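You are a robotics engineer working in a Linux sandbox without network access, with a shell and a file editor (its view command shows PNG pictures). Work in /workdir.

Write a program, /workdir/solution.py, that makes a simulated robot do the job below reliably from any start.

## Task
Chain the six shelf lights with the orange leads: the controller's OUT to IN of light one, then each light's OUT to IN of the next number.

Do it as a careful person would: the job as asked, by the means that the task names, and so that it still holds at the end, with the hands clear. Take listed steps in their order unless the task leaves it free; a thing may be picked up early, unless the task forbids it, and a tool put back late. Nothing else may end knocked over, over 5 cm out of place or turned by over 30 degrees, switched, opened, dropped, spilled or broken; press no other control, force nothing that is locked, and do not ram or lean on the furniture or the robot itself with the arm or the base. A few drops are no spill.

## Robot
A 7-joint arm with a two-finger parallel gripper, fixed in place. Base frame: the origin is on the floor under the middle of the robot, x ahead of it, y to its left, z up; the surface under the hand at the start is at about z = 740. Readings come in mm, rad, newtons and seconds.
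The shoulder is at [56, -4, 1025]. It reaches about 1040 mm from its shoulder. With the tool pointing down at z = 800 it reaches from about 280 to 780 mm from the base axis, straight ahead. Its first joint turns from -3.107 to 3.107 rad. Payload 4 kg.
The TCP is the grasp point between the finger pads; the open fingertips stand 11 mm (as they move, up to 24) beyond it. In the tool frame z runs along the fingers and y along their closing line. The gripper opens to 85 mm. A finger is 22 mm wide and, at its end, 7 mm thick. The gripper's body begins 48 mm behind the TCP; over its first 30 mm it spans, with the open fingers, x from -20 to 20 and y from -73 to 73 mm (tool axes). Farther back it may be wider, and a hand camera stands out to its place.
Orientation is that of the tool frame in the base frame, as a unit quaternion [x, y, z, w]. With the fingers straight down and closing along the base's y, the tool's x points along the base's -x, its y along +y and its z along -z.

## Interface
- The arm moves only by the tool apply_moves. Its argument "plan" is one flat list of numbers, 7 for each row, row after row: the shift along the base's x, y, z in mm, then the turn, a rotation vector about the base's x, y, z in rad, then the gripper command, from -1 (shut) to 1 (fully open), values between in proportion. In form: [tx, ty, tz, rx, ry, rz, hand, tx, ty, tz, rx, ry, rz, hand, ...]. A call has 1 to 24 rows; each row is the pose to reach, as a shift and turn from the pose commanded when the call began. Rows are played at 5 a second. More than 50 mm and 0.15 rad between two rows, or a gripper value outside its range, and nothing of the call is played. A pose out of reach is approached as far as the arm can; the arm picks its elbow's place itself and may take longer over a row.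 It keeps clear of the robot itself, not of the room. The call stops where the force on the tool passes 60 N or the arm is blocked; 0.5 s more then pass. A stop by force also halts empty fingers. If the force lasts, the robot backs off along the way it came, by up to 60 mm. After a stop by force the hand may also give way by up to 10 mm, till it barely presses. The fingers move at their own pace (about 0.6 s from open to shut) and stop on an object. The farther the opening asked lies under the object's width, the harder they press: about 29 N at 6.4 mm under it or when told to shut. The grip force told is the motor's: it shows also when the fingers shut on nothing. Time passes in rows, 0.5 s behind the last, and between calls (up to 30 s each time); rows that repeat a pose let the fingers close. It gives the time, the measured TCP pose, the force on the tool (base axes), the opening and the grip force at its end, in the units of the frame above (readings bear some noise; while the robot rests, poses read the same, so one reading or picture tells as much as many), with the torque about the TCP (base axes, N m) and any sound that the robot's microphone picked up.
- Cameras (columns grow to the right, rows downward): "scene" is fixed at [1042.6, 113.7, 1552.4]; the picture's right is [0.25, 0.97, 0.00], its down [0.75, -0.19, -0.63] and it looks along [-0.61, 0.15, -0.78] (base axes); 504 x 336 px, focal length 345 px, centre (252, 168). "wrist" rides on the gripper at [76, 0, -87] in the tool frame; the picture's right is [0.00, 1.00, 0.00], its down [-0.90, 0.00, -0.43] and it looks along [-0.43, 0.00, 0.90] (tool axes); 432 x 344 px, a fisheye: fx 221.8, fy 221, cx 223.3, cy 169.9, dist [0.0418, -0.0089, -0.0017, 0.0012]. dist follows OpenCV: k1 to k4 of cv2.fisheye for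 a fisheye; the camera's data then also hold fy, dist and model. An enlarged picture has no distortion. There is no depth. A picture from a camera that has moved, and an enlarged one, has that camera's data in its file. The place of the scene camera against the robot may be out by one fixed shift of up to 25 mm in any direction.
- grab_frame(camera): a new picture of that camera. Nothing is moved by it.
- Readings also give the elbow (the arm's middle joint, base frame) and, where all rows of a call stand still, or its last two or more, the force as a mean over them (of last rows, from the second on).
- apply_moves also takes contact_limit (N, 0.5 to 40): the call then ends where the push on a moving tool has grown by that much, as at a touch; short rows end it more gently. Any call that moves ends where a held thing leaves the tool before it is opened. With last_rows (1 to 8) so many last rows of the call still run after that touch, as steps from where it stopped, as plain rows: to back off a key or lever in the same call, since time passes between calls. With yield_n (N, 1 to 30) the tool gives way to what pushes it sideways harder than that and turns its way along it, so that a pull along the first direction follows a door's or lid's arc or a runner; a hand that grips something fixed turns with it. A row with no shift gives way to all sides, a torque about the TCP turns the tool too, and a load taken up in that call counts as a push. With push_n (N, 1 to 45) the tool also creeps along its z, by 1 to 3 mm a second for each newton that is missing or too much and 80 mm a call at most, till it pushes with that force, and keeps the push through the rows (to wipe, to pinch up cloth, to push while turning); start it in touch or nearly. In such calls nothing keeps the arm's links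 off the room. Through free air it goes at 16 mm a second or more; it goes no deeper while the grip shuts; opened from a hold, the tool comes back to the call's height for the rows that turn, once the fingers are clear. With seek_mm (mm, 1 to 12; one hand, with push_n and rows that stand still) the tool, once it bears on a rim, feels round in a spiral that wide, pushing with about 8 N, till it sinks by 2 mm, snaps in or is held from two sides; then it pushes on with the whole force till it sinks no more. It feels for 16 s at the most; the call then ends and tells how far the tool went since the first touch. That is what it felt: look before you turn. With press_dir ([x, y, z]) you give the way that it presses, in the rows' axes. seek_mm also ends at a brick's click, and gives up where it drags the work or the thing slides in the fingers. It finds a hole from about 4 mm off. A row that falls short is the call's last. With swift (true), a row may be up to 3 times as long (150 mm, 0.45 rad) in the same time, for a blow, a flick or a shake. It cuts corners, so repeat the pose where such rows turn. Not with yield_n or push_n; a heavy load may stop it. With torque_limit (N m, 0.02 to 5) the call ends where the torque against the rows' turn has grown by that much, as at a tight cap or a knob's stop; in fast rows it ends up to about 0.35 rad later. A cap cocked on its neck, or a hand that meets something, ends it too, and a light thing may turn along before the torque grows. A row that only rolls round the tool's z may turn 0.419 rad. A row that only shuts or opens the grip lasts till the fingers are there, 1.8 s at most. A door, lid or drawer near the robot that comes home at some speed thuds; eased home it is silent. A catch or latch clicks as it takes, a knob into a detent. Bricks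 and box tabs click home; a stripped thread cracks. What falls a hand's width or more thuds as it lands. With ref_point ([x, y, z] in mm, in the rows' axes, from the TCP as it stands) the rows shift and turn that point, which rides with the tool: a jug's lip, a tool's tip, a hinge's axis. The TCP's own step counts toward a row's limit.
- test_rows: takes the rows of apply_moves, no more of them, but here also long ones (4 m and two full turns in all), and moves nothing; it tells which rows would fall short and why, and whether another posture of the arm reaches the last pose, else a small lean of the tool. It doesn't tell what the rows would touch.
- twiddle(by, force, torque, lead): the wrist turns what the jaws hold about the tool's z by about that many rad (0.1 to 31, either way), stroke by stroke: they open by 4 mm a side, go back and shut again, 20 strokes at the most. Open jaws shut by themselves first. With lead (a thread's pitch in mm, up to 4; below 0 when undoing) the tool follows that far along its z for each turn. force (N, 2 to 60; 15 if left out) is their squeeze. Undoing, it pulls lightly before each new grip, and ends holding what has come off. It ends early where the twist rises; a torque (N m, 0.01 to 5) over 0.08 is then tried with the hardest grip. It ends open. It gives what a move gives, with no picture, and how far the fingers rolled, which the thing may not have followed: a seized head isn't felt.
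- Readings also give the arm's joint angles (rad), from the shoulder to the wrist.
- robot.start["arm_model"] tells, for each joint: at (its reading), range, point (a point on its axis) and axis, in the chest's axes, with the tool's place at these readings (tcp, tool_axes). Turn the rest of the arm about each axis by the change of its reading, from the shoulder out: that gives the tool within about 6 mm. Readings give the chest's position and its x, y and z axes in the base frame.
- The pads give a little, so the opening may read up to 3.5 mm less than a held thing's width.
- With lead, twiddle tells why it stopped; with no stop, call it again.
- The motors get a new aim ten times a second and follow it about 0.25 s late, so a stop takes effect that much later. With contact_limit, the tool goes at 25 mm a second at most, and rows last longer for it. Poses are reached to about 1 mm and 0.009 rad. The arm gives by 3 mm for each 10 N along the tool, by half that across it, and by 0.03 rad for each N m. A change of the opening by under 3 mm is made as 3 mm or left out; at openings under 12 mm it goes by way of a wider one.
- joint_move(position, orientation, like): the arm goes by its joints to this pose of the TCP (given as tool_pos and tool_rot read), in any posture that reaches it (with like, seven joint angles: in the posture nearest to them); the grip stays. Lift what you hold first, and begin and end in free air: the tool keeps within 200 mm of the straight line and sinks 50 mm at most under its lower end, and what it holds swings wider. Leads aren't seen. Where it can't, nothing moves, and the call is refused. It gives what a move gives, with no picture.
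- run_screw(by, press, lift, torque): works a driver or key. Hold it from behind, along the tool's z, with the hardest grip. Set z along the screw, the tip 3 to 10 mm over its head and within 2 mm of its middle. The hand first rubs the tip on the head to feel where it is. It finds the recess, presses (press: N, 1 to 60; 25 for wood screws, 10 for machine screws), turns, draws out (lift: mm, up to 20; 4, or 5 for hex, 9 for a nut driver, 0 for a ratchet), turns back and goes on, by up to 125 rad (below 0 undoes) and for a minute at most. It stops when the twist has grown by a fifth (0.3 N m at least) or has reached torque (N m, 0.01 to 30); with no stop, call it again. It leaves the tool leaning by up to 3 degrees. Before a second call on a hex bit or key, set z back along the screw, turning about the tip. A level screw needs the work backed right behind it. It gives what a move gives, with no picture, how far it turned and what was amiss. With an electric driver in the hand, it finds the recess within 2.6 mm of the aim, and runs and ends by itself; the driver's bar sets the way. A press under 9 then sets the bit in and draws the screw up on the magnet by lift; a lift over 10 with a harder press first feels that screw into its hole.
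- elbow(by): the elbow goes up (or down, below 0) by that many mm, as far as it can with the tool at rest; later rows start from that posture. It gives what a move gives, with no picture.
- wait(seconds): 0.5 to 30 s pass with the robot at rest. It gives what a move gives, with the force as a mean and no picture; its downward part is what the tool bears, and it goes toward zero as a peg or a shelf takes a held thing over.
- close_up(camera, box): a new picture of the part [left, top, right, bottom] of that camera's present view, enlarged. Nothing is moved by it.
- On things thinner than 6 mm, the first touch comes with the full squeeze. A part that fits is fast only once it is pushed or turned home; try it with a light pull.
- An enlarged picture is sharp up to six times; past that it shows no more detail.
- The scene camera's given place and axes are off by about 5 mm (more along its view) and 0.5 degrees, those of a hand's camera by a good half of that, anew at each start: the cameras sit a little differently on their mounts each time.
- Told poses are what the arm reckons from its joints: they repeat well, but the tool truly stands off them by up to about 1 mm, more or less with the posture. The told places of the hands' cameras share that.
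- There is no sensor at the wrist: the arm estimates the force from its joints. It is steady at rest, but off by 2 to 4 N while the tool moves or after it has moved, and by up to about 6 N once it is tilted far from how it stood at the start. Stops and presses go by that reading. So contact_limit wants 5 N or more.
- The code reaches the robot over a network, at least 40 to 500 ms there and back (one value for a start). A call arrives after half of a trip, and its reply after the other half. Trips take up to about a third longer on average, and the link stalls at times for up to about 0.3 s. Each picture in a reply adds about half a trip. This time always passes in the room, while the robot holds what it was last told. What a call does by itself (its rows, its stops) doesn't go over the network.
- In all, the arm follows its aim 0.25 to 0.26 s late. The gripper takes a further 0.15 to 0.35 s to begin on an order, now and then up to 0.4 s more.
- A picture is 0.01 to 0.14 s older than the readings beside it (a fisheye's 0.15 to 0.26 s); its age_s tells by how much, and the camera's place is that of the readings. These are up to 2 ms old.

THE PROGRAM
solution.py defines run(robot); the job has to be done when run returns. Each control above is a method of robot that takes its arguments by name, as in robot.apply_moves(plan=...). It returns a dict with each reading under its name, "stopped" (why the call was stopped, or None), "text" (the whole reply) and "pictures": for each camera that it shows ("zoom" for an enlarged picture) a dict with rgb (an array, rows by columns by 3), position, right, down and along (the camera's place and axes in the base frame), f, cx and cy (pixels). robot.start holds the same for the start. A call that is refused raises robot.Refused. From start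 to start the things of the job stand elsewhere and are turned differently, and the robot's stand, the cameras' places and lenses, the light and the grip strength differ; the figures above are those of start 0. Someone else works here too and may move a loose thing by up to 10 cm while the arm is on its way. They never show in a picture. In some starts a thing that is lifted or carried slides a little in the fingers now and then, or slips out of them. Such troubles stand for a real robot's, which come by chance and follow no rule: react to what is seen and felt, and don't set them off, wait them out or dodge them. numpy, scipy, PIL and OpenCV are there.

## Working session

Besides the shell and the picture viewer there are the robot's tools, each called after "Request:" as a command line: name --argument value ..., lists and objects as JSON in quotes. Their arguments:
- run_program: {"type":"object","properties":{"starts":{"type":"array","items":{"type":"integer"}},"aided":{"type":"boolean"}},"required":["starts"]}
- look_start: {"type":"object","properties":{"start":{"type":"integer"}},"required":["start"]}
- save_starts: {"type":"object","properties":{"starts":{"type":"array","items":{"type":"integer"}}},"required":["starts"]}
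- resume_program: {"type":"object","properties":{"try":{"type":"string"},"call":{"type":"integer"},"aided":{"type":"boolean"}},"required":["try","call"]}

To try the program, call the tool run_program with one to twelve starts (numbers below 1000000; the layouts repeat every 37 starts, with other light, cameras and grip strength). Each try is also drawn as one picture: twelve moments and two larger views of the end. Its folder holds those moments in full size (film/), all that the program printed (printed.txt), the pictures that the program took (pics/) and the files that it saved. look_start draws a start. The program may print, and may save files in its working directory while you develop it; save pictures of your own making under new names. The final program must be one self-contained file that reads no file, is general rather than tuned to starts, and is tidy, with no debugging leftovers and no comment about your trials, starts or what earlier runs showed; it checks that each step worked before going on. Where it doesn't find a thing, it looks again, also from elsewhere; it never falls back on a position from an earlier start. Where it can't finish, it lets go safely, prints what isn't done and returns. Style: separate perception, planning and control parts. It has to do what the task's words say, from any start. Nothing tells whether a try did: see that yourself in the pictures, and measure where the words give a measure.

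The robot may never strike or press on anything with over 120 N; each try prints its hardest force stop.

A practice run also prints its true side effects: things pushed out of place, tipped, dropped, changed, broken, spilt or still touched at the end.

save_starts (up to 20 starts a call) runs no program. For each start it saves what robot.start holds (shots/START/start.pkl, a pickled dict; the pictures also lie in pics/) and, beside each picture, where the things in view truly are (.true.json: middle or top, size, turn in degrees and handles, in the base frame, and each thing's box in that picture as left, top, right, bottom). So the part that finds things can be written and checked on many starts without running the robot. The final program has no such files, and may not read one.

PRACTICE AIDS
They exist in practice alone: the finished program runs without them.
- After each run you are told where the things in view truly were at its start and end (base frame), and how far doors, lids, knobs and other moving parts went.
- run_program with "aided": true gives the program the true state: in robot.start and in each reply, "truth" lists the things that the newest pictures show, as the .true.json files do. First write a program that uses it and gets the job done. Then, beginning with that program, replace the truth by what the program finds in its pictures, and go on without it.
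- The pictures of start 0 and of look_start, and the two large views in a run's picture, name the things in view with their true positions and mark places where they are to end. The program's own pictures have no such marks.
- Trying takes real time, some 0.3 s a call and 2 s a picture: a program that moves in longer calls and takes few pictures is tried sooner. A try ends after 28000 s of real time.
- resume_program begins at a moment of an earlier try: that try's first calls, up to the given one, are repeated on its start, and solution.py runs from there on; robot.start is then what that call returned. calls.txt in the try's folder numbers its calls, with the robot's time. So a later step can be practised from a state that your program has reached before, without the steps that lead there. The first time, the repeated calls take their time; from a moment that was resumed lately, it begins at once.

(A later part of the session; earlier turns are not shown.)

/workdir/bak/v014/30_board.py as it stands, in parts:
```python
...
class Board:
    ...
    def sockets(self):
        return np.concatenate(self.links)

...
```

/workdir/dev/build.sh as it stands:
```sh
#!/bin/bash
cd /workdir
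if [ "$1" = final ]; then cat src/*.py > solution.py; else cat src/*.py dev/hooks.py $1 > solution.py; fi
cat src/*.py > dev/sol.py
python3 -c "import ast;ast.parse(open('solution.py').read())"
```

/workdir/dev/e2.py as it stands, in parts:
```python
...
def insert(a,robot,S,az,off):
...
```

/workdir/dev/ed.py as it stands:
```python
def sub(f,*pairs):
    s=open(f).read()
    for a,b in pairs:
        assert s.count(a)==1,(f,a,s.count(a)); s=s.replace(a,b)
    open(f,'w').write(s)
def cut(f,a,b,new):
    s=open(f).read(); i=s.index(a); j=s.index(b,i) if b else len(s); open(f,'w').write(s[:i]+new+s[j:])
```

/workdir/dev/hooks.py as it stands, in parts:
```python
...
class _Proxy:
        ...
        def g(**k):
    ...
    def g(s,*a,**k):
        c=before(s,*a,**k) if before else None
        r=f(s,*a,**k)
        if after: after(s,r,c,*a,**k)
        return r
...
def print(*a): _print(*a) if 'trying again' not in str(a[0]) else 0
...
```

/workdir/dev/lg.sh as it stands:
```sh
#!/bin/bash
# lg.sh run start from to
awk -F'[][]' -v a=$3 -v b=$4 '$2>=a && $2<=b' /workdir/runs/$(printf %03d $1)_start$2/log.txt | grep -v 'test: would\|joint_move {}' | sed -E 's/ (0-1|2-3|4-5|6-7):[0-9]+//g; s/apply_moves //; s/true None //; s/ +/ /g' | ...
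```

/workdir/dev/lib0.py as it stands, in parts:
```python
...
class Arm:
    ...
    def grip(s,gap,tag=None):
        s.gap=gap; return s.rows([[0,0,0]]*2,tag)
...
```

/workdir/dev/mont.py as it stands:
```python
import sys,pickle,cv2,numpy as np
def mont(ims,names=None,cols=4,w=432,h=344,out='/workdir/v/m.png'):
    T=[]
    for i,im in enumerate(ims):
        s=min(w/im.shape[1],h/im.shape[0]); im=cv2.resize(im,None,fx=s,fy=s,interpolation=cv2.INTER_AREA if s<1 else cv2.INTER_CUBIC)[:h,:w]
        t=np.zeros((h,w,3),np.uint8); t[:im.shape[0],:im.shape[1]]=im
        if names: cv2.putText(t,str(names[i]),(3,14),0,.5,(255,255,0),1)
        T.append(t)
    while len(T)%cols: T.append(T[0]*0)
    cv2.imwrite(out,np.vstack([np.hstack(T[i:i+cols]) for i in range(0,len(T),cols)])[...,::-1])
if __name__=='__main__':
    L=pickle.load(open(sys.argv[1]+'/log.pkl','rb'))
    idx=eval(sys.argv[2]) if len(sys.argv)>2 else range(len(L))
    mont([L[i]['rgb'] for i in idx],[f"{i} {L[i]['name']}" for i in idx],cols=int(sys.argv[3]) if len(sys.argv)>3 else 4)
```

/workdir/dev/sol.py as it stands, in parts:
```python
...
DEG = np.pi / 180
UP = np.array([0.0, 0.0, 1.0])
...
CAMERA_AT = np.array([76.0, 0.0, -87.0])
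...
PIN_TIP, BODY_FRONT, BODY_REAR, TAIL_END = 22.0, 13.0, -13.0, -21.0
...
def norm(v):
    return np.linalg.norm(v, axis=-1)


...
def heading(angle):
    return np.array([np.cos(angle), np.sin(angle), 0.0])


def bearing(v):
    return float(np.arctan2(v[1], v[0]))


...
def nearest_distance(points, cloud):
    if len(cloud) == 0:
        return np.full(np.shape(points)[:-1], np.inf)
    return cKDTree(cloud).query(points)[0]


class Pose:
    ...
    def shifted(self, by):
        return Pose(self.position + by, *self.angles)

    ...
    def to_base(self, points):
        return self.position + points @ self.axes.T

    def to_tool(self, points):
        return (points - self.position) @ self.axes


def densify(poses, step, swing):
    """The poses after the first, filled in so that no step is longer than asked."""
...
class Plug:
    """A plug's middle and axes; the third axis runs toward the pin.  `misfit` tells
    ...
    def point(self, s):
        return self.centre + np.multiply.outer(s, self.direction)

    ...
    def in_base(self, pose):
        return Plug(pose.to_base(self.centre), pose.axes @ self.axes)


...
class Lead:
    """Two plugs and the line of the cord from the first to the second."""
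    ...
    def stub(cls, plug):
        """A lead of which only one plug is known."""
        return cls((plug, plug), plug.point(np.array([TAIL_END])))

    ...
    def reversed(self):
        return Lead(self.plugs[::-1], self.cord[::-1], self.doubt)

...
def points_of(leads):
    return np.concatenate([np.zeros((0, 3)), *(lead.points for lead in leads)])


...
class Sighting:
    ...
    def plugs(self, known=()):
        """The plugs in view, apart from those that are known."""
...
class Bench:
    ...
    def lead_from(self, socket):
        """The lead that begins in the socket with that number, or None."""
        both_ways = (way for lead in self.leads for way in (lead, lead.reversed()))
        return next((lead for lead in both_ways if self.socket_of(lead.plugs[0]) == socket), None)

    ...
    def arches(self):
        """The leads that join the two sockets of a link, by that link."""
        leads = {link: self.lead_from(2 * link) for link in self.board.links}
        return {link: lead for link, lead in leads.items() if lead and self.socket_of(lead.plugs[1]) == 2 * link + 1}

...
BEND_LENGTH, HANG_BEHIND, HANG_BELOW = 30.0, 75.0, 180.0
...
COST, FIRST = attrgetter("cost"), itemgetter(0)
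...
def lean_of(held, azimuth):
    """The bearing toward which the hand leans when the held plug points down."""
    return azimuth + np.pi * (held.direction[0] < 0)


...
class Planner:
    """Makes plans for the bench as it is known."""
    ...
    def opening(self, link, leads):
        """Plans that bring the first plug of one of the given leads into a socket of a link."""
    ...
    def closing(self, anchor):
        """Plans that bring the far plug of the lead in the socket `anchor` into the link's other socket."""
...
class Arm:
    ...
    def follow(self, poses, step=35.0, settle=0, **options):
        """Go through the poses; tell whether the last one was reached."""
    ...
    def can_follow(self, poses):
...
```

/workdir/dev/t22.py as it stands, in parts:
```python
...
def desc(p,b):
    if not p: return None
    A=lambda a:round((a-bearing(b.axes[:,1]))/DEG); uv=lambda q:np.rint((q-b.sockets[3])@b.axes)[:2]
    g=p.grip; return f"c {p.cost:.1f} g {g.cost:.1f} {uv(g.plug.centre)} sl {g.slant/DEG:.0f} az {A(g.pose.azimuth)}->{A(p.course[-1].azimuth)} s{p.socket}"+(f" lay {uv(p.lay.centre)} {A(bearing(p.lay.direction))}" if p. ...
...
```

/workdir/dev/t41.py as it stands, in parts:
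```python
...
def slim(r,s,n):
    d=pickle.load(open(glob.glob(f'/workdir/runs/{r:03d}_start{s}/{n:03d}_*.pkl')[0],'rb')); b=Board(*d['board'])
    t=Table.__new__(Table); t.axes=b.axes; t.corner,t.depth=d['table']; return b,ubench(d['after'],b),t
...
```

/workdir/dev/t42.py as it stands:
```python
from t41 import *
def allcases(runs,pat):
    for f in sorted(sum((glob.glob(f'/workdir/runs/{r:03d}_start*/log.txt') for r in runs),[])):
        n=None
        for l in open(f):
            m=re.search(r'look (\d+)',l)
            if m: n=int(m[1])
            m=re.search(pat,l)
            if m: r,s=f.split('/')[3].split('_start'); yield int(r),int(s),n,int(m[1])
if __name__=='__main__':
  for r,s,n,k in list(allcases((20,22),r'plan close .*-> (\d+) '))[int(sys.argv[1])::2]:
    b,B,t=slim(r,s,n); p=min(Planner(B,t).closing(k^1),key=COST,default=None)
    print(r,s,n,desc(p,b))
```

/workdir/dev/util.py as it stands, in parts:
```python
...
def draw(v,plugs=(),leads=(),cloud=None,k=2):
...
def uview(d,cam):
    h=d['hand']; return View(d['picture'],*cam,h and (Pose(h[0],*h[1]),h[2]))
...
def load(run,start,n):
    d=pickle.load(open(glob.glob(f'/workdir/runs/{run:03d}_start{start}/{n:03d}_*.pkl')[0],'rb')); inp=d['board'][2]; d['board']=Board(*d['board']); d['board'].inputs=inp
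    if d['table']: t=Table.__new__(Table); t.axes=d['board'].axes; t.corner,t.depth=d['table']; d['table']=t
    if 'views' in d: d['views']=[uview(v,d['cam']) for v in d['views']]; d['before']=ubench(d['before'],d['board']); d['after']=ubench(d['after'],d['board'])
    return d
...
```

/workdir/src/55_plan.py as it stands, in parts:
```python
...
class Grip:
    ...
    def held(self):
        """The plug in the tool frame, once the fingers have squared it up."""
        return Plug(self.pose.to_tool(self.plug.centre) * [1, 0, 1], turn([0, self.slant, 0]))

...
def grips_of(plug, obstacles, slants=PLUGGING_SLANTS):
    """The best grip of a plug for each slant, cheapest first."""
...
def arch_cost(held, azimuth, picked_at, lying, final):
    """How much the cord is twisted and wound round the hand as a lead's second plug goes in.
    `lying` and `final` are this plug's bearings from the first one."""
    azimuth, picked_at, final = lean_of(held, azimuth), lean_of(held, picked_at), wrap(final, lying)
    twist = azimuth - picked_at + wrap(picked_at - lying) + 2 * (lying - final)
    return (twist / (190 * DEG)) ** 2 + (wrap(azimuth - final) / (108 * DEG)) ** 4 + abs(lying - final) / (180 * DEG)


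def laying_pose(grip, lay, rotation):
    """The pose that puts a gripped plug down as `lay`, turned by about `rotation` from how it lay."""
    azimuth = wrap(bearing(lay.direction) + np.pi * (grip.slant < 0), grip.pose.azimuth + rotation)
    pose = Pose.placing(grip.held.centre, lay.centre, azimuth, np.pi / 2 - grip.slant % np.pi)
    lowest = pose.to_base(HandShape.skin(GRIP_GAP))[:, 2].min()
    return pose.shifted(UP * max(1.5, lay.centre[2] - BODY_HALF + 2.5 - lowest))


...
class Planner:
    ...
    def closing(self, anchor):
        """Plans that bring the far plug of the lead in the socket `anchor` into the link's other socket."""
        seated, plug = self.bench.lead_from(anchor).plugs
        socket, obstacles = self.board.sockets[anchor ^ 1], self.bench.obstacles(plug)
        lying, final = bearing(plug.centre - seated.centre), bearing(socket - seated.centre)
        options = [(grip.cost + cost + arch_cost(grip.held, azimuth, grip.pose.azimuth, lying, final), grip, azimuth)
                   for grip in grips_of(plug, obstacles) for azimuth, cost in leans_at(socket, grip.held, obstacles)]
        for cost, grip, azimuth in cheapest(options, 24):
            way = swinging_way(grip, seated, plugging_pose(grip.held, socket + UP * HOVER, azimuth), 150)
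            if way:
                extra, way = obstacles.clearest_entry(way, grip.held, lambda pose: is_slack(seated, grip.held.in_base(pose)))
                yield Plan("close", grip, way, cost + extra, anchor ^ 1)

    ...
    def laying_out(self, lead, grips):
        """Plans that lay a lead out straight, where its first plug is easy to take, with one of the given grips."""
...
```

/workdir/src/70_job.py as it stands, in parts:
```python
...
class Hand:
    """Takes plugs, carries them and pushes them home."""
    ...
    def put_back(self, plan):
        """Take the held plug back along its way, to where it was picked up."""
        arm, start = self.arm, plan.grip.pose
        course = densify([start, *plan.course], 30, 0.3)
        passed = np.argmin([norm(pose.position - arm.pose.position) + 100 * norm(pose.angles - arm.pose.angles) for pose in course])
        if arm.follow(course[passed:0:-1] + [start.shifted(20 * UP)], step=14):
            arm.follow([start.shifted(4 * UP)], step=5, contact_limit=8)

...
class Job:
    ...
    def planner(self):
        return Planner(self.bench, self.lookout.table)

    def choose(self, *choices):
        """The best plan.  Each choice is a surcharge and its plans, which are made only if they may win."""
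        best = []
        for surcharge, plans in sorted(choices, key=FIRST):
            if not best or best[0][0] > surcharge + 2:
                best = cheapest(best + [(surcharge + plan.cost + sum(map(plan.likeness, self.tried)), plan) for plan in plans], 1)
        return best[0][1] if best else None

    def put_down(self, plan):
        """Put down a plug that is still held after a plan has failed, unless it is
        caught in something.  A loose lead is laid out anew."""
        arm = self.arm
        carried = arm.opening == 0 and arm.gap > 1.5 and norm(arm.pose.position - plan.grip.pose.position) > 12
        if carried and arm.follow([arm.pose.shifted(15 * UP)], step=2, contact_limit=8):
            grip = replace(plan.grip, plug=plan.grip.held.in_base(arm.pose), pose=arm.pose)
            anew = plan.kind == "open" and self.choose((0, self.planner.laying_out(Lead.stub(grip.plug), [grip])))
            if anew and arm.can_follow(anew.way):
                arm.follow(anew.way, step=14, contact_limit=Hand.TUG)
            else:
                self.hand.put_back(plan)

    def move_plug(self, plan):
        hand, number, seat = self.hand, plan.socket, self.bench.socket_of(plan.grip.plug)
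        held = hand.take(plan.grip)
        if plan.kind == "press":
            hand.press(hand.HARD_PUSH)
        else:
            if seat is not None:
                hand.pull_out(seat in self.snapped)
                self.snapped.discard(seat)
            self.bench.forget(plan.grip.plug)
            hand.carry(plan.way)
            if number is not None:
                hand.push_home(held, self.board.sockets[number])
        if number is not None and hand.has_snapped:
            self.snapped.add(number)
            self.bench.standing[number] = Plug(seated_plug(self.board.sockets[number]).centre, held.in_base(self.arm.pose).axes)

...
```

```bash
cd /workdir
grep -h "held\|plan" runs/028_start17/log.txt | tail -6 | cut -c1-140;  grep -h "plan" runs/028_start15/log.txt | sed -n 5p | cut -c1-140; cd dev; cat > t39.py <<'E'
from util import *
ims=[]
for s,n in ((15,16),(15,22),(17,44),(14,15)):
    d=load(28,s,n); v=uview(d['wrist'],d['cam']); p=Plug(*d['held']).in_base(v.hand[0]); ims.append(cv2.resize(draw(v,[p],k=1),(400,400)))
cv2.imwrite('/workdir/v/m.png',np.hstack(ims)[...,::-1])
E
ls ../runs/028_start14/*held* | head -5 | tr '\n' ' '; python3 t39.py
cat > t44.py <<'E'
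from t42 import *
R=[]
for r,s,n,k in list(allcases((20,25,28),r'plan close .*slant -.*-> (\d+) '))[int(sys.argv[1])::2]:
    b,B,t=slim(r,s,n); p=min(Planner(B,t).closing(k^1),key=COST,default=None)
    if not p or p.grip.slant>0: continue
    c=p.grip.pose.to_tool(B.lead_from(k^1).cord); m=(c[:,2]<-82)&(c[:,2]>-125)&(c[:,0]<130)
    q=c[m][np.argmin(c[m,0])] if m.any() else np.array([200,0,0])
    print(round(q[0]),round(q[1]),r,s,n,round(p.grip.slant/DEG),round(p.grip.pose.tilt/DEG))
E
(python3 t44.py 0 > /tmp/c0 & python3 t44.py 1 > /tmp/c1; wait); sort -n /tmp/c0 /tmp/c1 | head -40 | tr '\n' ';'; cat /tmp/c0 /tmp/c1 | wc -l
```

```text
[1028] plan open 10.73 grip [ 407 -126    6] pitch 0 c 0.52 slant -42 az 91 roll 0 -> 11 az -15 aside 0 spot ([309, 269], -15)
[1085]  held 40 [ 2.8  0.  25.6] -42 true None gap 12.0
[1130] plan close 3.35 grip [291  42  39] pitch 22 c 2.73 slant -68 az 9 roll 0 -> 10 az -29 aside 0 spot None
[1160]  held 44 [-1.5 -0.  24.2] -68 true None gap 12.0
[1268] plan close 3.79 grip [298  33  52] pitch 45 c 3.12 slant -60 az 0 roll -11 -> 10 az -5 aside 0 spot None
[1298]  held 47 [-3.2 -0.  18.4] -60 true None gap 15.6
[478] plan close 3.02 grip [-142 -178    6] pitch 0 c 0.52 slant -42 az -32 roll 0 -> 2 az 91 aside 0 spot None
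../runs/028_start14/005_held.pkl ../runs/028_start14/008_held.pkl ../runs/028_start14/011_held.pkl ../runs/028_start14/014_held.pkl ../runs/028_start14/017_held.pkl 23 145 28 13 17 -60 -25;34 -155 28 20 44 -42 -29;39 122 25 14811 20 -68 -22;55 -133 20 7409 24 -42 -27;60 10 25 14805 6 -42 -48;60 111 25 14805 15 -68 -25;63 24 28 13 35 -42 -48;64 -4 28 22 19 -42 -48;65 9 28 15 14 -42 -48;67 56 20 7409 12 -42 -16;68 114 20 3704 7 -60 -30;68 140 20 3711 29 -60 -30;70 1 20 3704 19 -42 -44;71 118 20 3700 6 -60 -30;74 79 25 14807 17 -68 -22;76 13 28 13 12 -42 -39;78 -8 28 13 29 -42 -35;79 138 20 3701 15 -52 -18;79 16 20 7410 12 -42 -36;80 -10 20 7410 18 -42 -33;80 116 20 7408 29 -60 -30;81 21 28 13 6 -52 -38;82 -2 20 7405 18 -52 -38;82 0 20 7409 18 -52 -38;83 -1 20 3701 21 -52 -38;83 -25 28 19 24 -42 -32;84 116 28 14 6 -60 -30;85 108 20 3701 6 -60 -30;85 2 20 3700 18 -52 -38;85 5 20 7406 18 -52 -38;85 7 20 7407 24 -52 -38;87 12 28 19 12 -42 -33;88 43 20 7407 36 -42 -25;89 20 28 19 18 -42 -30;91 50 20 7408 15 -60 -24;92 123 20 7402 6 -68 -23;92 134 28 17 15 -68 -14;94 -20 20 7410 25 -42 -15;97 117 20 7409 6 -68 -22;98 25 28 16 32 -60 -30;72Traceback (most recent call last):
  File "/workdir/dev/t39.py", line 4, in <module>
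    d=load(28,s,n); v=uview(d['wrist'],d['cam']); p=Plug(*d['held']).in_base(v.hand[0]); ims.append(cv2.resize(draw(v,[p],k=1),(400,400)))
                            ~^^^^^^^^^
KeyError: 'wrist'
```

View /workdir/v/m.png

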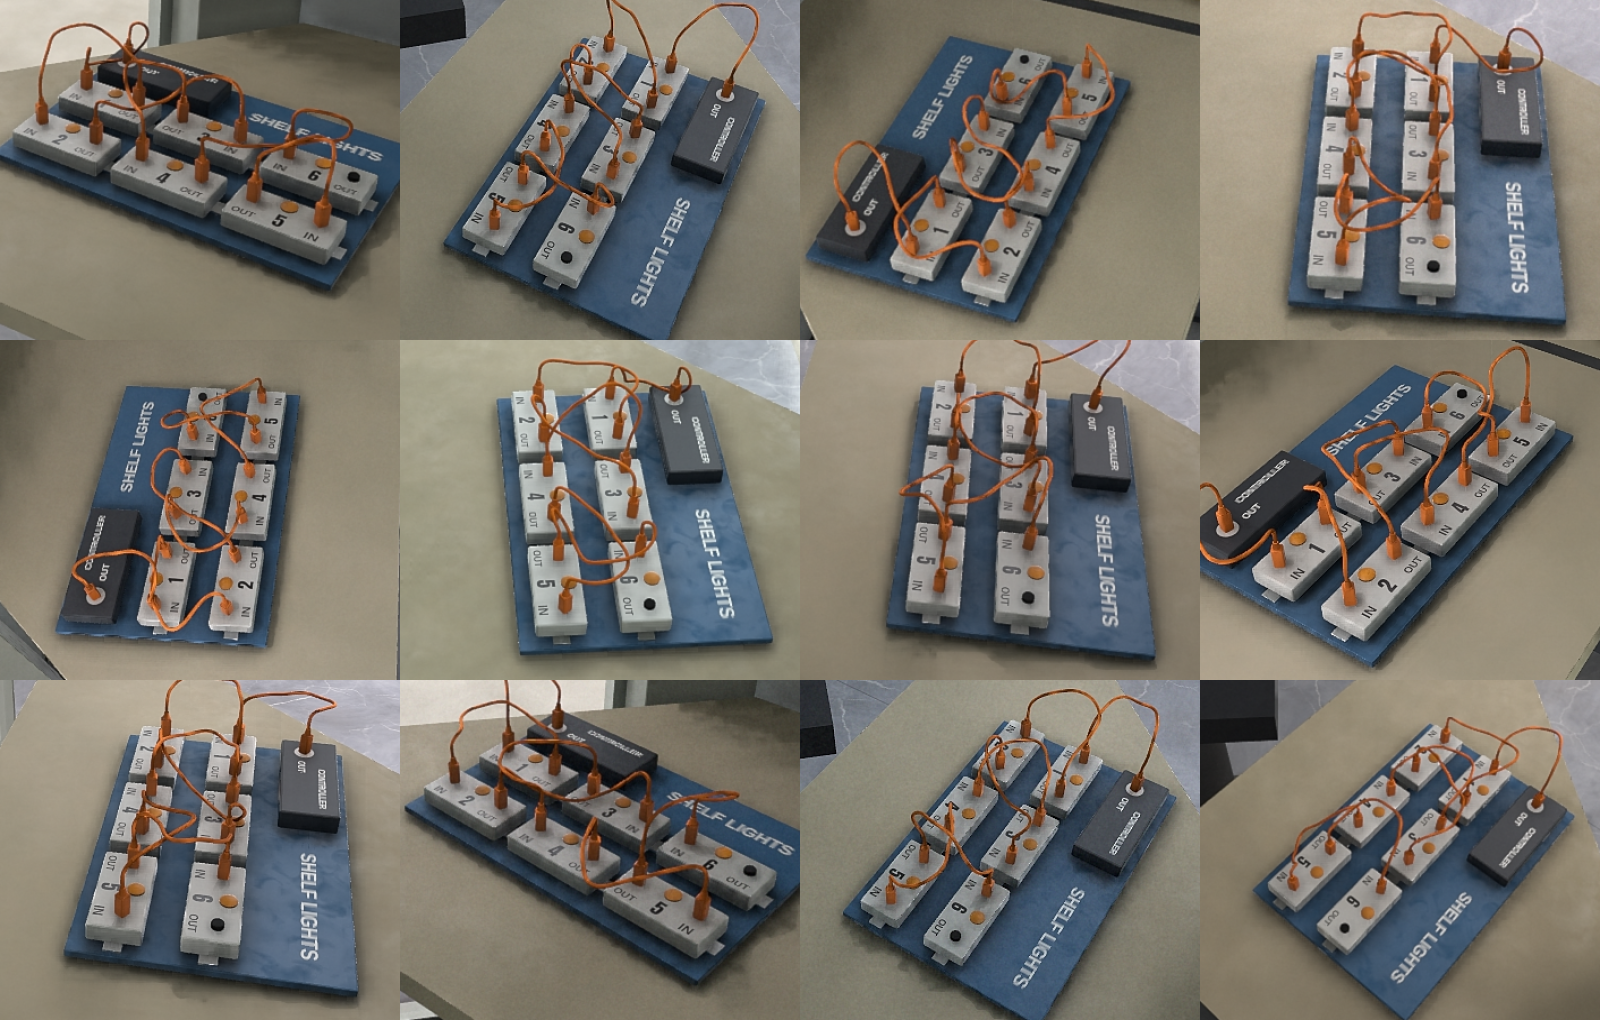

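```bash
cd /workdir/dev; cat > t39.py <<'E'
from util import *
ims=[]
for s,n in ((15,16),(17,40),(17,44)):
    d=load(28,s,n); v=uview(d['wrist'],d['cam']); p=Plug(*d['held']).in_base(v.hand[0]); ims.append(cv2.resize(draw(v,[p],k=1),(330,330)))
d=load(28,17,41); ims.append(cv2.resize(draw(d['views'][0],k=1),(450,330)))
cv2.imwrite('/workdir/v/m.png',np.hstack(ims)[...,::-1])
E
python3 t39.py; N=12 W=150 ./lg.sh 28 17 1025 1131 | grep -v "down\|aim"
```

```text
[1028] look 38 4 xxxxxxxxxx.. (407,-126,6)-(119,-120,6):2 8-9:9 strays []
[1028] plan open 10.73 grip [ 407 -126 6] pitch 0 c 0.52 slant -42 az 91 roll 0 -> 11 az -15 aside 0 spot ([309, 269], -15)
[1085] held 40 [ 2.8 0. 25.6] -42 gap 12.0
[1092] {'contact_limit': 6} [674.0, 366.4, 812.7] F [1.7, -0.8, 0.4] gap 12.0 ["stopped in row 22
[1100] {'contact_limit': 24.0} [678.2, 361.8, 803.9] F [2.6, -0.3, -0.1] gap 12.0 ['heard: snap', "stopped in row 18
[1115] look 41 4 xxxxxxxxxx.x 8-9:9 strays []
[1130] look 42 5 xxxxxxxxxx.x (291,42,39)-11:18 8-9:16 strays []
[1130] plan close 3.35 grip [291 42 39] pitch 22 c 2.73 slant -68 az 9 roll 0 -> 10 az -29 aside 0 spot None
```

View /workdir/v/m.png

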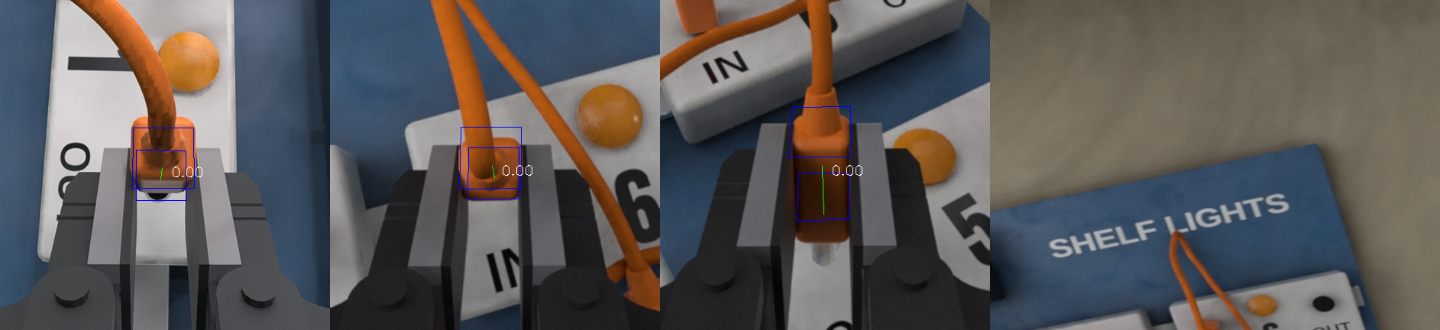

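```bash
cd /workdir/dev; cat > t45.py <<'E'
from t42 import *
for r,s,n,k in list(allcases((20,28),r'plan open .*-> (\d+) '))[int(sys.argv[1])::2]:
    if k<6: continue
    b,B,t=slim(r,s,n); L=[w for l in B.loose for w in (l,l.reversed())]
    p=min(Planner(B,t).opening(k//2,L),key=COST,default=None)
    if not p: continue
    h=p.grip.held; i=max(j for j,q in enumerate(p.way) if q.to_base(h.point(PIN_TIP))[2]>b.table+210)
    D=[q for q in densify(p.way[:i+1],15,.3) if q.position[2]>b.table+230]
    tr=np.array([q.to_base(h.centre)+HANG_BEHIND*heading(lean_of(h,q.azimuth))-UP*(HANG_BELOW+20) for q in D])
    pts=points_of(list(B.arches.values())); off=pts-tr[:,None]; dd=np.where(off[...,2]>-10,norm(off[...,:2]),999).min(axis=1)
    print(round(dd.min()),r,s,n,p.socket,np.rint((tr[dd.argmin()]-b.sockets[3])@b.axes).astype(int).tolist(),np.rint((p.lay.centre-b.sockets[3])@b.axes)[:2].astype(int).tolist())
E
(python3 t45.py 0 > /tmp/c0 & python3 t45.py 1 > /tmp/c1; wait); sort -n /tmp/c0 /tmp/c1 | head -14; cat /tmp/c0 /tmp/c1 | wc -l
```

```text
1 20 7405 34 11 [322, 9, 5] [451, 4]
2 28 13 26 6 [83, -22, 6] [174, -115]
3 28 15 40 10 [333, 13, 3] [435, -115]
3 28 17 38 11 [338, 3, 9] [309, 269]
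4 20 7407 39 10 [327, 1, 3] [430, -123]
15 20 3711 41 11 [321, -11, 6] [451, 3]
24 20 7410 38 11 [326, -23, 8] [336, -106]
33 20 3703 38 10 [364, -7, 5] [435, 115]
35 28 18 36 10 [370, 6, 5] [410, 147]
38 20 7406 35 11 [253, 65, 10] [354, 277]
41 28 13 38 11 [380, 20, 4] [415, 231]
44 28 15 28 7 [17, -41, 5] [-14, -153]
45 20 7402 33 11 [257, 66, 8] [380, 262]
47 20 3701 40 10 [338, -47, 3] [432, -121]
72
```

```bash
cd /workdir && cat > /tmp/e.py <<'E'
import sys; sys.path.insert(0,'dev')
from ed import *
sub('src/55_plan.py',
('''def laying_pose(grip''','''def hooking_cost(grip, cord):
    """The risk that the hand camera comes down past the gripped plug's own cord and hooks it."""
    beyond, aside, ahead = (grip.pose.to_tool(cord) - CAMERA_AT).T
    passing = (np.abs(aside) < 35) & (ahead > -38) & (ahead < 5)
    return 5 * np.clip(1 - beyond[passing].min(initial=np.inf) / 8, 0, 1)


def laying_pose(grip'''),
('''        seated, plug = self.bench.lead_from(anchor).plugs
        socket, obstacles = self.board.sockets[anchor ^ 1], self.bench.obstacles(plug)
''','''        lead = self.bench.lead_from(anchor)
        seated, plug = lead.plugs
        socket, obstacles = self.board.sockets[anchor ^ 1], self.bench.obstacles(plug)
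'''),
('''        options = [(grip.cost + cost + arch_cost(grip.held, azimuth, grip.pose.azimuth, lying, final), grip, azimuth)
                   for grip in grips_of(plug, obstacles) for azimuth''','''        grips = [replace(grip, cost=grip.cost + hooking_cost(grip, lead.cord)) for grip in grips_of(plug, obstacles)]
        options = [(grip.cost + cost + arch_cost(grip.held, azimuth, grip.pose.azimuth, lying, final), grip, azimuth)
                   for grip in grips for azimuth'''))
cut('src/70_job.py','    def put_down(self','    def move_plug','''    def put_down(self, plan):
        """Put down a plug that is still held after a plan has failed, unless it sticks in
        a socket.  A lead that hangs free is laid out anew; any other goes back the way it came."""
        arm = self.arm
        if arm.opening > 0 or arm.gap < 1.5 or norm(arm.pose.position - plan.grip.pose.position) < 12:
            return
        free = arm.follow([arm.pose.shifted(15 * UP)], step=2, contact_limit=8)
        grip = replace(plan.grip, plug=plan.grip.held.in_base(arm.pose), pose=arm.pose)
        anew = free and plan.kind == "open" and self.choose((0, self.planner.laying_out(Lead.stub(grip.plug), [grip])))
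        if anew and arm.can_follow(anew.way):
            arm.follow(anew.way, step=14, contact_limit=Hand.TUG)
        elif free or nearest_distance(grip.plug.point(PIN_TIP), self.board.sockets) > 15:
            self.hand.put_back(plan)

''')
E
python3 /tmp/e.py; cd dev; sed -i 's/allcases((20,22)/allcases((25,28)/' t42.py; (python3 t42.py 0 > /tmp/c0 & python3 t42.py 1 > /tmp/c1; wait); ./build.sh; (python3 t42.py 0 > /tmp/d0 & python3 t42.py 1 > /tmp/d1; wait); paste <(sort -n /tmp/c0 /tmp/c1) <(sort -n /tmp/d0 /tmp/d1) | sed -E 's/ g [0-9.]+ \[[^]]*\]//g' | awk '{ if ($15-$5>0.05) print }' | cut -c1-120 | head -30; grep -B1 "plan relay" ../runs/028_start20/log.txt | grep -o "look [0-9]*"; cat > t43.py <<'E'
from t41 import *
for n in (7,9,11):
  try: b,B,t=slim(28,20,n)
  except Exception: continue
  P=Planner(B,t); l=B.lead_from(0); pl=l.plugs[1]
  print(n,round((bearing(pl.direction)-bearing(b.axes[:,1]))/DEG),desc(min(P.closing(0),key=COST,default=None),b),[(round(g.slant/DEG),round(g.cost,1)) for g in grips_of(pl,B.obstacles(pl))])
E
python3 t43.py
```

```text
25 14805 6 c 5.2 sl -42 az -33->-62 s0	25 14805 6 c 6.1 sl -60 az -33->-62 s0
25 14807 10 c 7.5 sl 58 az 151->132 s0	25 14807 10 c 7.6 sl -60 az -29->-48 s0
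28 12 20 c 1.8 sl 50 az -148->-123 s5	28 12 20 c 2.4 sl -60 az 32->57 s5
28 12 34 c 1.0 sl 42 az -147->-124 s9	28 12 34 c 1.8 sl -60 az 33->44 s9
28 13 12 c 0.3 sl -42 az -32->-30 s3	28 13 12 c 0.6 sl -52 az -32->-42 s3
28 13 29 c 1.2 sl -42 az -8->38 s7	28 13 29 c 1.6 sl -52 az -8->38 s7
28 13 35 c 3.0 sl -42 az -187->18 s8	28 13 35 c 3.9 sl -60 az -187->18 s8
28 13 41 c 1.8 sl 35 az -71->-168 s10	28 13 41 c 2.6 sl -60 az 109->12 s10
28 13 6 c 1.5 sl -52 az -22->29 s1	28 13 6 c 2.0 sl -60 az -22->29 s1
28 14 12 c 0.8 sl 50 az 147->146 s3	28 14 12 c 1.4 sl -60 az -33->-34 s3
28 14 18 c 1.2 sl 35 az -136->-90 s5	28 14 18 c 1.7 sl -52 az 44->78 s5
28 14 24 c 5.4 sl 35 az 163->-84 s6	28 14 24 c 10.4 sl 35 az 163->-84 s6
28 14 30 c 0.8 sl 35 az -122->-92 s9	28 14 30 c 1.2 sl -52 az 58->76 s9
28 14 36 c 2.8 sl 42 az -50->-107 s11	28 14 36 c 4.5 sl -60 az 130->73 s11
28 15 14 c 3.0 sl -42 az -32->91 s2	28 15 14 c 3.3 sl -52 az -32->91 s2
28 15 25 c 2.0 sl 42 az 122->-112 s5	28 15 25 c 7.0 sl 42 az 122->-112 s5
28 15 31 c 4.2 sl 35 az 148->-94 s6	28 15 31 c 8.7 sl -52 az -32->86 s6
28 15 37 c 0.5 sl 42 az -154->-101 s9	28 15 37 c 0.8 sl -52 az 26->79 s9
28 15 43 c 3.3 sl 42 az -134->111 s11	28 15 43 c 8.3 sl 42 az -134->111 s11
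28 16 14 c 2.0 sl 58 az 158->146 s3	28 16 14 c 2.3 sl -60 az -22->-34 s3
28 16 20 c 2.6 sl 35 az 2->140 s4	28 16 20 c 6.1 sl -52 az -178->-52 s4
28 16 26 c 4.3 sl 42 az 148->-130 s6	28 16 26 c 9.3 sl 42 az 148->-130 s6
28 16 40 c 4.5 sl 30 az -95->-105 s11	28 16 40 c 5.6 sl -52 az 79->75 s11
28 17 33 c 3.0 sl 30 az -3->132 s8	28 17 33 c 8.0 sl 30 az -3->132 s8
28 18 15 c 2.0 sl 35 az 145->-124 s2	28 18 15 c 7.0 sl 35 az 145->-124 s2
28 18 21 c 1.6 sl 50 az -145->-99 s5	28 18 21 c 2.2 sl -60 az 35->69 s5
28 18 27 c 5.7 sl 42 az 152->-117 s6	28 18 27 c 9.3 sl -60 az -28->87 s6
28 18 33 c 0.9 sl 42 az -155->-100 s9	28 18 33 c 1.7 sl -60 az 25->80 s9
28 18 39 c 3.4 sl 35 az -71->-104 s11	28 18 39 c 4.8 sl -52 az 109->76 s11
28 19 24 c 0.3 sl -42 az -19->-26 s7	28 19 24 c 0.8 sl -42 az -19->-26 s7
look 6
look 8
look 10
```

```bash
cd /workdir && ls && wc -l src/* && grep -n "hooking_cost" -A32 src/55_plan.py | head -120
```

```text
bak
dev
pics
runs
shots
solution.py
src
start0
v
   267 src/10_base.py
    80 src/20_view.py
   345 src/30_board.py
   384 src/40_leads.py
    54 src/50_reach.py
   473 src/55_plan.py
   175 src/60_arm.py
   502 src/70_job.py
  2280 total
199:def hooking_cost(grip, cord):
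200-    """The risk that the hand camera comes down past the gripped plug's own cord and hooks it."""
201-    beyond, aside, ahead = (grip.pose.to_tool(cord) - CAMERA_AT).T
202-    passing = (np.abs(aside) < 35) & (ahead > -38) & (ahead < 5)
203-    return 5 * np.clip(1 - beyond[passing].min(initial=np.inf) / 8, 0, 1)
204-
205-
206-def laying_pose(grip, lay, rotation):
207-    """The pose that puts a gripped plug down as `lay`, turned by about `rotation` from how it lay."""
208-    azimuth = wrap(bearing(lay.direction) + np.pi * (grip.slant < 0), grip.pose.azimuth + rotation)
209-    pose = Pose.placing(grip.held.centre, lay.centre, azimuth, np.pi / 2 - grip.slant % np.pi)
210-    lowest = pose.to_base(HandShape.skin(GRIP_GAP))[:, 2].min()
211-    return pose.shifted(UP * max(1.5, lay.centre[2] - BODY_HALF + 2.5 - lowest))
212-
213-
214-def swinging_way(grip, anchor, end, highest):
215-    """Lift a lead's loose plug as far as its cord allows, turn it there and bring it down to a pose."""
216-    held = grip.held
217-    start, goal = grip.plug.centre, held.in_base(end).centre
218-    first, last = (place + min(0.45, highest / 250, max(0, 1 - 100 / norm(level(place - anchor.centre)))) * (anchor.centre - place)
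219-                   for place in (start, goal))
220-    stations = [(first, grip.pose.azimuth, np.clip(grip.pose.tilt, -20 * DEG, 20 * DEG)),
221-                ((first + last) / 2, (grip.pose.azimuth + end.azimuth) / 2, 0),
222-                (last, end.azimuth, np.clip(end.tilt, -20 * DEG, 20 * DEG))]
223-    way = [grip.pose.shifted(25 * UP + 8 * norm(level(grip.plug.direction)) * unit(level(anchor.centre - start)))]
224-    for place, *angles in stations:
225-        heights = anchor.centre[2] + np.arange(highest, 25, -10)
226-        poses = (drawn_in(Pose.placing(held.centre, level(place) + UP * height, *angles), 10) for height in heights)
227-        way.append(next((pose for pose in poses if is_slack(anchor, held.in_base(pose))), None))
228-    return None if None in way else way + [end.shifted(15 * UP), end]
229-
230-
231-def landing_way(held, socket, azimuth, lay):
--
386:        grips = [replace(grip, cost=grip.cost + hooking_cost(grip, lead.cord)) for grip in grips_of(plug, obstacles)]
387-        options = [(grip.cost + cost + arch_cost(grip.held, azimuth, grip.pose.azimuth, lying, final), grip, azimuth)
388-                   for grip in grips for azimuth, cost in leans_at(socket, grip.held, obstacles)]
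389-        for cost, grip, azimuth in cheapest(options, 24):
390-            way = swinging_way(grip, seated, plugging_pose(grip.held, socket + UP * HOVER, azimuth), 150)
391-            if way:
392-                extra, way = obstacles.clearest_entry(way, grip.held, lambda pose: is_slack(seated, grip.held.in_base(pose)))
393-                yield Plan("close", grip, way, cost + extra, anchor ^ 1)
394-
395-    def pressing(self, number):
396-        """Plans that take a new grip of a plug that stands in a socket, to push it home."""
397-        plug = self.bench.standing[number]
398-        return (Plan("press", grip, [], grip.cost, number) for grip in grips_of(plug, self.bench.obstacles(plug)))
399-
400-    def relaying(self, anchor):
401-        """Plans that lay the far plug of the lead in the socket `anchor` so that it is easier to take.
402-        The cord springs back, so the plug is turned farther than it is to lie."""
403-        seated, plug = self.bench.lead_from(anchor).plugs
404-        obstacles = self.bench.obstacles(plug)
405-        grips, lying = grips_of(plug, obstacles, MOVING_SLANTS), bearing(plug.centre - seated.centre)
406-        lasting = 0.45 * norm(level(plug.direction)) * np.clip(wrap(bearing(plug.direction) - lying), -1, 1)
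407-        shapes = [(distance, lasting / DEG + side * bend) for distance, bend in ((200, 5), (190, 18), (165, 38), (135, 55)) for side in (-1, 1)]
408-        options = []
409-        for cost, closing, lay in self.lays_round(anchor, shapes, obstacles) if grips else []:
410-            side = wrap(bearing(lay.centre - seated.centre), lying)
411-            bend = (wrap(bearing(lay.direction) - side) - lasting) / 0.55
412-            overbent = lying_plug(lay.centre, side + bend, self.board.table)
413-            for grip in grips:
414-                end = laying_pose(grip, overbent, side + bend - wrap(lean_of(grip.held, grip.pose.azimuth), lying))
415-                options.append((cost + closing + (bend / (70 * DEG)) ** 2 + abs(side - lying) + grip.cost + strain_of(end), grip, end, lay))
416-        for (cost, grip, end, lay), highest in itertools.product(cheapest(options, 20), (40, 150)):
417-            way = swinging_way(grip, seated, end, highest)
418-            if way:
```

```bash
cd /workdir && cat dev/t42.py && cat dev/build.sh && diff -r bak/v028 src | head -150; ls /tmp/c0 /tmp/c1
```

```text
from t41 import *
def allcases(runs,pat):
    for f in sorted(sum((glob.glob(f'/workdir/runs/{r:03d}_start*/log.txt') for r in runs),[])):
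        n=None
        for l in open(f):
            m=re.search(r'look (\d+)',l)
            if m: n=int(m[1])
            m=re.search(pat,l)
            if m: r,s=f.split('/')[3].split('_start'); yield int(r),int(s),n,int(m[1])
if __name__=='__main__':
  for r,s,n,k in list(allcases((25,28),r'plan close .*-> (\d+) '))[int(sys.argv[1])::2]:
    b,B,t=slim(r,s,n); p=min(Planner(B,t).closing(k^1),key=COST,default=None)
    print(r,s,n,desc(p,b))
#!/bin/bash
cd /workdir
if [ "$1" = final ]; then cat src/*.py > solution.py; else cat src/*.py dev/hooks.py $1 > solution.py; fi
cat src/*.py > dev/sol.py
python3 -c "import ast;ast.parse(open('solution.py').read())"
diff -r bak/v028/55_plan.py src/55_plan.py
198a199,205
> def hooking_cost(grip, cord):
>     """The risk that the hand camera comes down past the gripped plug's own cord and hooks it."""
>     beyond, aside, ahead = (grip.pose.to_tool(cord) - CAMERA_AT).T
>     passing = (np.abs(aside) < 35) & (ahead > -38) & (ahead < 5)
>     return 5 * np.clip(1 - beyond[passing].min(initial=np.inf) / 8, 0, 1)
> 
> 
375c382,383
<         seated, plug = self.bench.lead_from(anchor).plugs
---
>         lead = self.bench.lead_from(anchor)
>         seated, plug = lead.plugs
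377a386
>         grips = [replace(grip, cost=grip.cost + hooking_cost(grip, lead.cord)) for grip in grips_of(plug, obstacles)]
379c388
<                    for grip in grips_of(plug, obstacles) for azimuth, cost in leans_at(socket, grip.held, obstacles)]
---
>                    for grip in grips for azimuth, cost in leans_at(socket, grip.held, obstacles)]
diff -r bak/v028/70_job.py src/70_job.py
312,313c312,313
<         """Put down a plug that is still held after a plan has failed, unless it is
<         caught in something.  A loose lead is laid out anew."""
---
>         """Put down a plug that is still held after a plan has failed, unless it sticks in
>         a socket.  A lead that hangs free is laid out anew; any other goes back the way it came."""
315,322c315,323
<         carried = arm.opening == 0 and arm.gap > 1.5 and norm(arm.pose.position - plan.grip.pose.position) > 12
<         if carried and arm.follow([arm.pose.shifted(15 * UP)], step=2, contact_limit=8):
<             grip = replace(plan.grip, plug=plan.grip.held.in_base(arm.pose), pose=arm.pose)
<             anew = plan.kind == "open" and self.choose((0, self.planner.laying_out(Lead.stub(grip.plug), [grip])))
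<             if anew and arm.can_follow(anew.way):
<                 arm.follow(anew.way, step=14, contact_limit=Hand.TUG)
<             else:
<                 self.hand.put_back(plan)
---
>         if arm.opening > 0 or arm.gap < 1.5 or norm(arm.pose.position - plan.grip.pose.position) < 12:
>             return
>         free = arm.follow([arm.pose.shifted(15 * UP)], step=2, contact_limit=8)
>         grip = replace(plan.grip, plug=plan.grip.held.in_base(arm.pose), pose=arm.pose)
>         anew = free and plan.kind == "open" and self.choose((0, self.planner.laying_out(Lead.stub(grip.plug), [grip])))
>         if anew and arm.can_follow(anew.way):
>             arm.follow(anew.way, step=14, contact_limit=Hand.TUG)
>         elif free or nearest_distance(grip.plug.point(PIN_TIP), self.board.sockets) > 15:
>             self.hand.put_back(plan)
/tmp/c0
/tmp/c1
```

```bash
cd /workdir && python3 - <<'E'
import sys; sys.path.insert(0,'dev')
from ed import *
sub('src/55_plan.py',("passing = (np.abs(aside) < 35) & (ahead > -38) & (ahead < 5)","passing = (beyond > -45) & (np.abs(aside) < 35) & (ahead > -38) & (ahead < 5)"))
E
dev/build.sh; cd dev; (python3 t42.py 0 > /tmp/d0 & python3 t42.py 1 > /tmp/d1; wait); diff /tmp/c0 /tmp/d0 | cut -c1-160 | head -40; diff /tmp/c1 /tmp/d1 | cut -c1-160| head -40; wc -l /tmp/c0 /tmp/d0
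```

```text
8c8
< 28 13 6 c 1.5 g 0.8 [-145.   16.] sl -52 az -22->29 s1
---
> 28 13 6 c 1.6 g 0.9 [-145.   16.] sl 50 az 158->149 s1
10c10
< 28 13 29 c 1.2 g 0.2 [ 170. -132.] sl -42 az -8->38 s7
---
> 28 13 29 c 1.6 g 0.5 [ 170. -132.] sl -52 az -8->38 s7
15c15
< 28 15 14 c 3.0 g 0.5 [-142. -178.] sl -42 az -32->91 s2
---
> 28 15 14 c 3.3 g 0.8 [-142. -178.] sl -52 az -32->91 s2
29c29
< 28 19 24 c 0.3 g 0.2 [ 178. -118.] sl -42 az -19->-26 s7
---
> 28 19 24 c 0.8 g 0.7 [ 178. -118.] sl -42 az -19->-26 s7
1c1
< 25 14805 6 c 5.2 g 0.5 [-163.  -64.] sl -42 az -33->-62 s0
---
> 25 14805 6 c 5.2 g 0.5 [-163.  -64.] sl 42 az 147->118 s0
8c8
< 28 13 12 c 0.3 g 0.2 [-86. -77.] sl -42 az -32->-30 s3
---
> 28 13 12 c 0.3 g 0.2 [-86. -77.] sl 42 az 148->138 s3
10c10
< 28 13 35 c 3.0 g 1.0 [450. 178.] sl -42 az -187->18 s8
---
> 28 13 35 c 3.9 g 1.8 [450. 178.] sl -60 az -187->18 s8
37c37
< 28 22 19 c 2.5 g 0.5 [ -96. -154.] sl -42 az -56->106 s5
---
> 28 22 19 c 2.9 g 0.8 [ -96. -154.] sl -52 az -56->94 s5
  42 /tmp/c0
  42 /tmp/d0
  84 total
```

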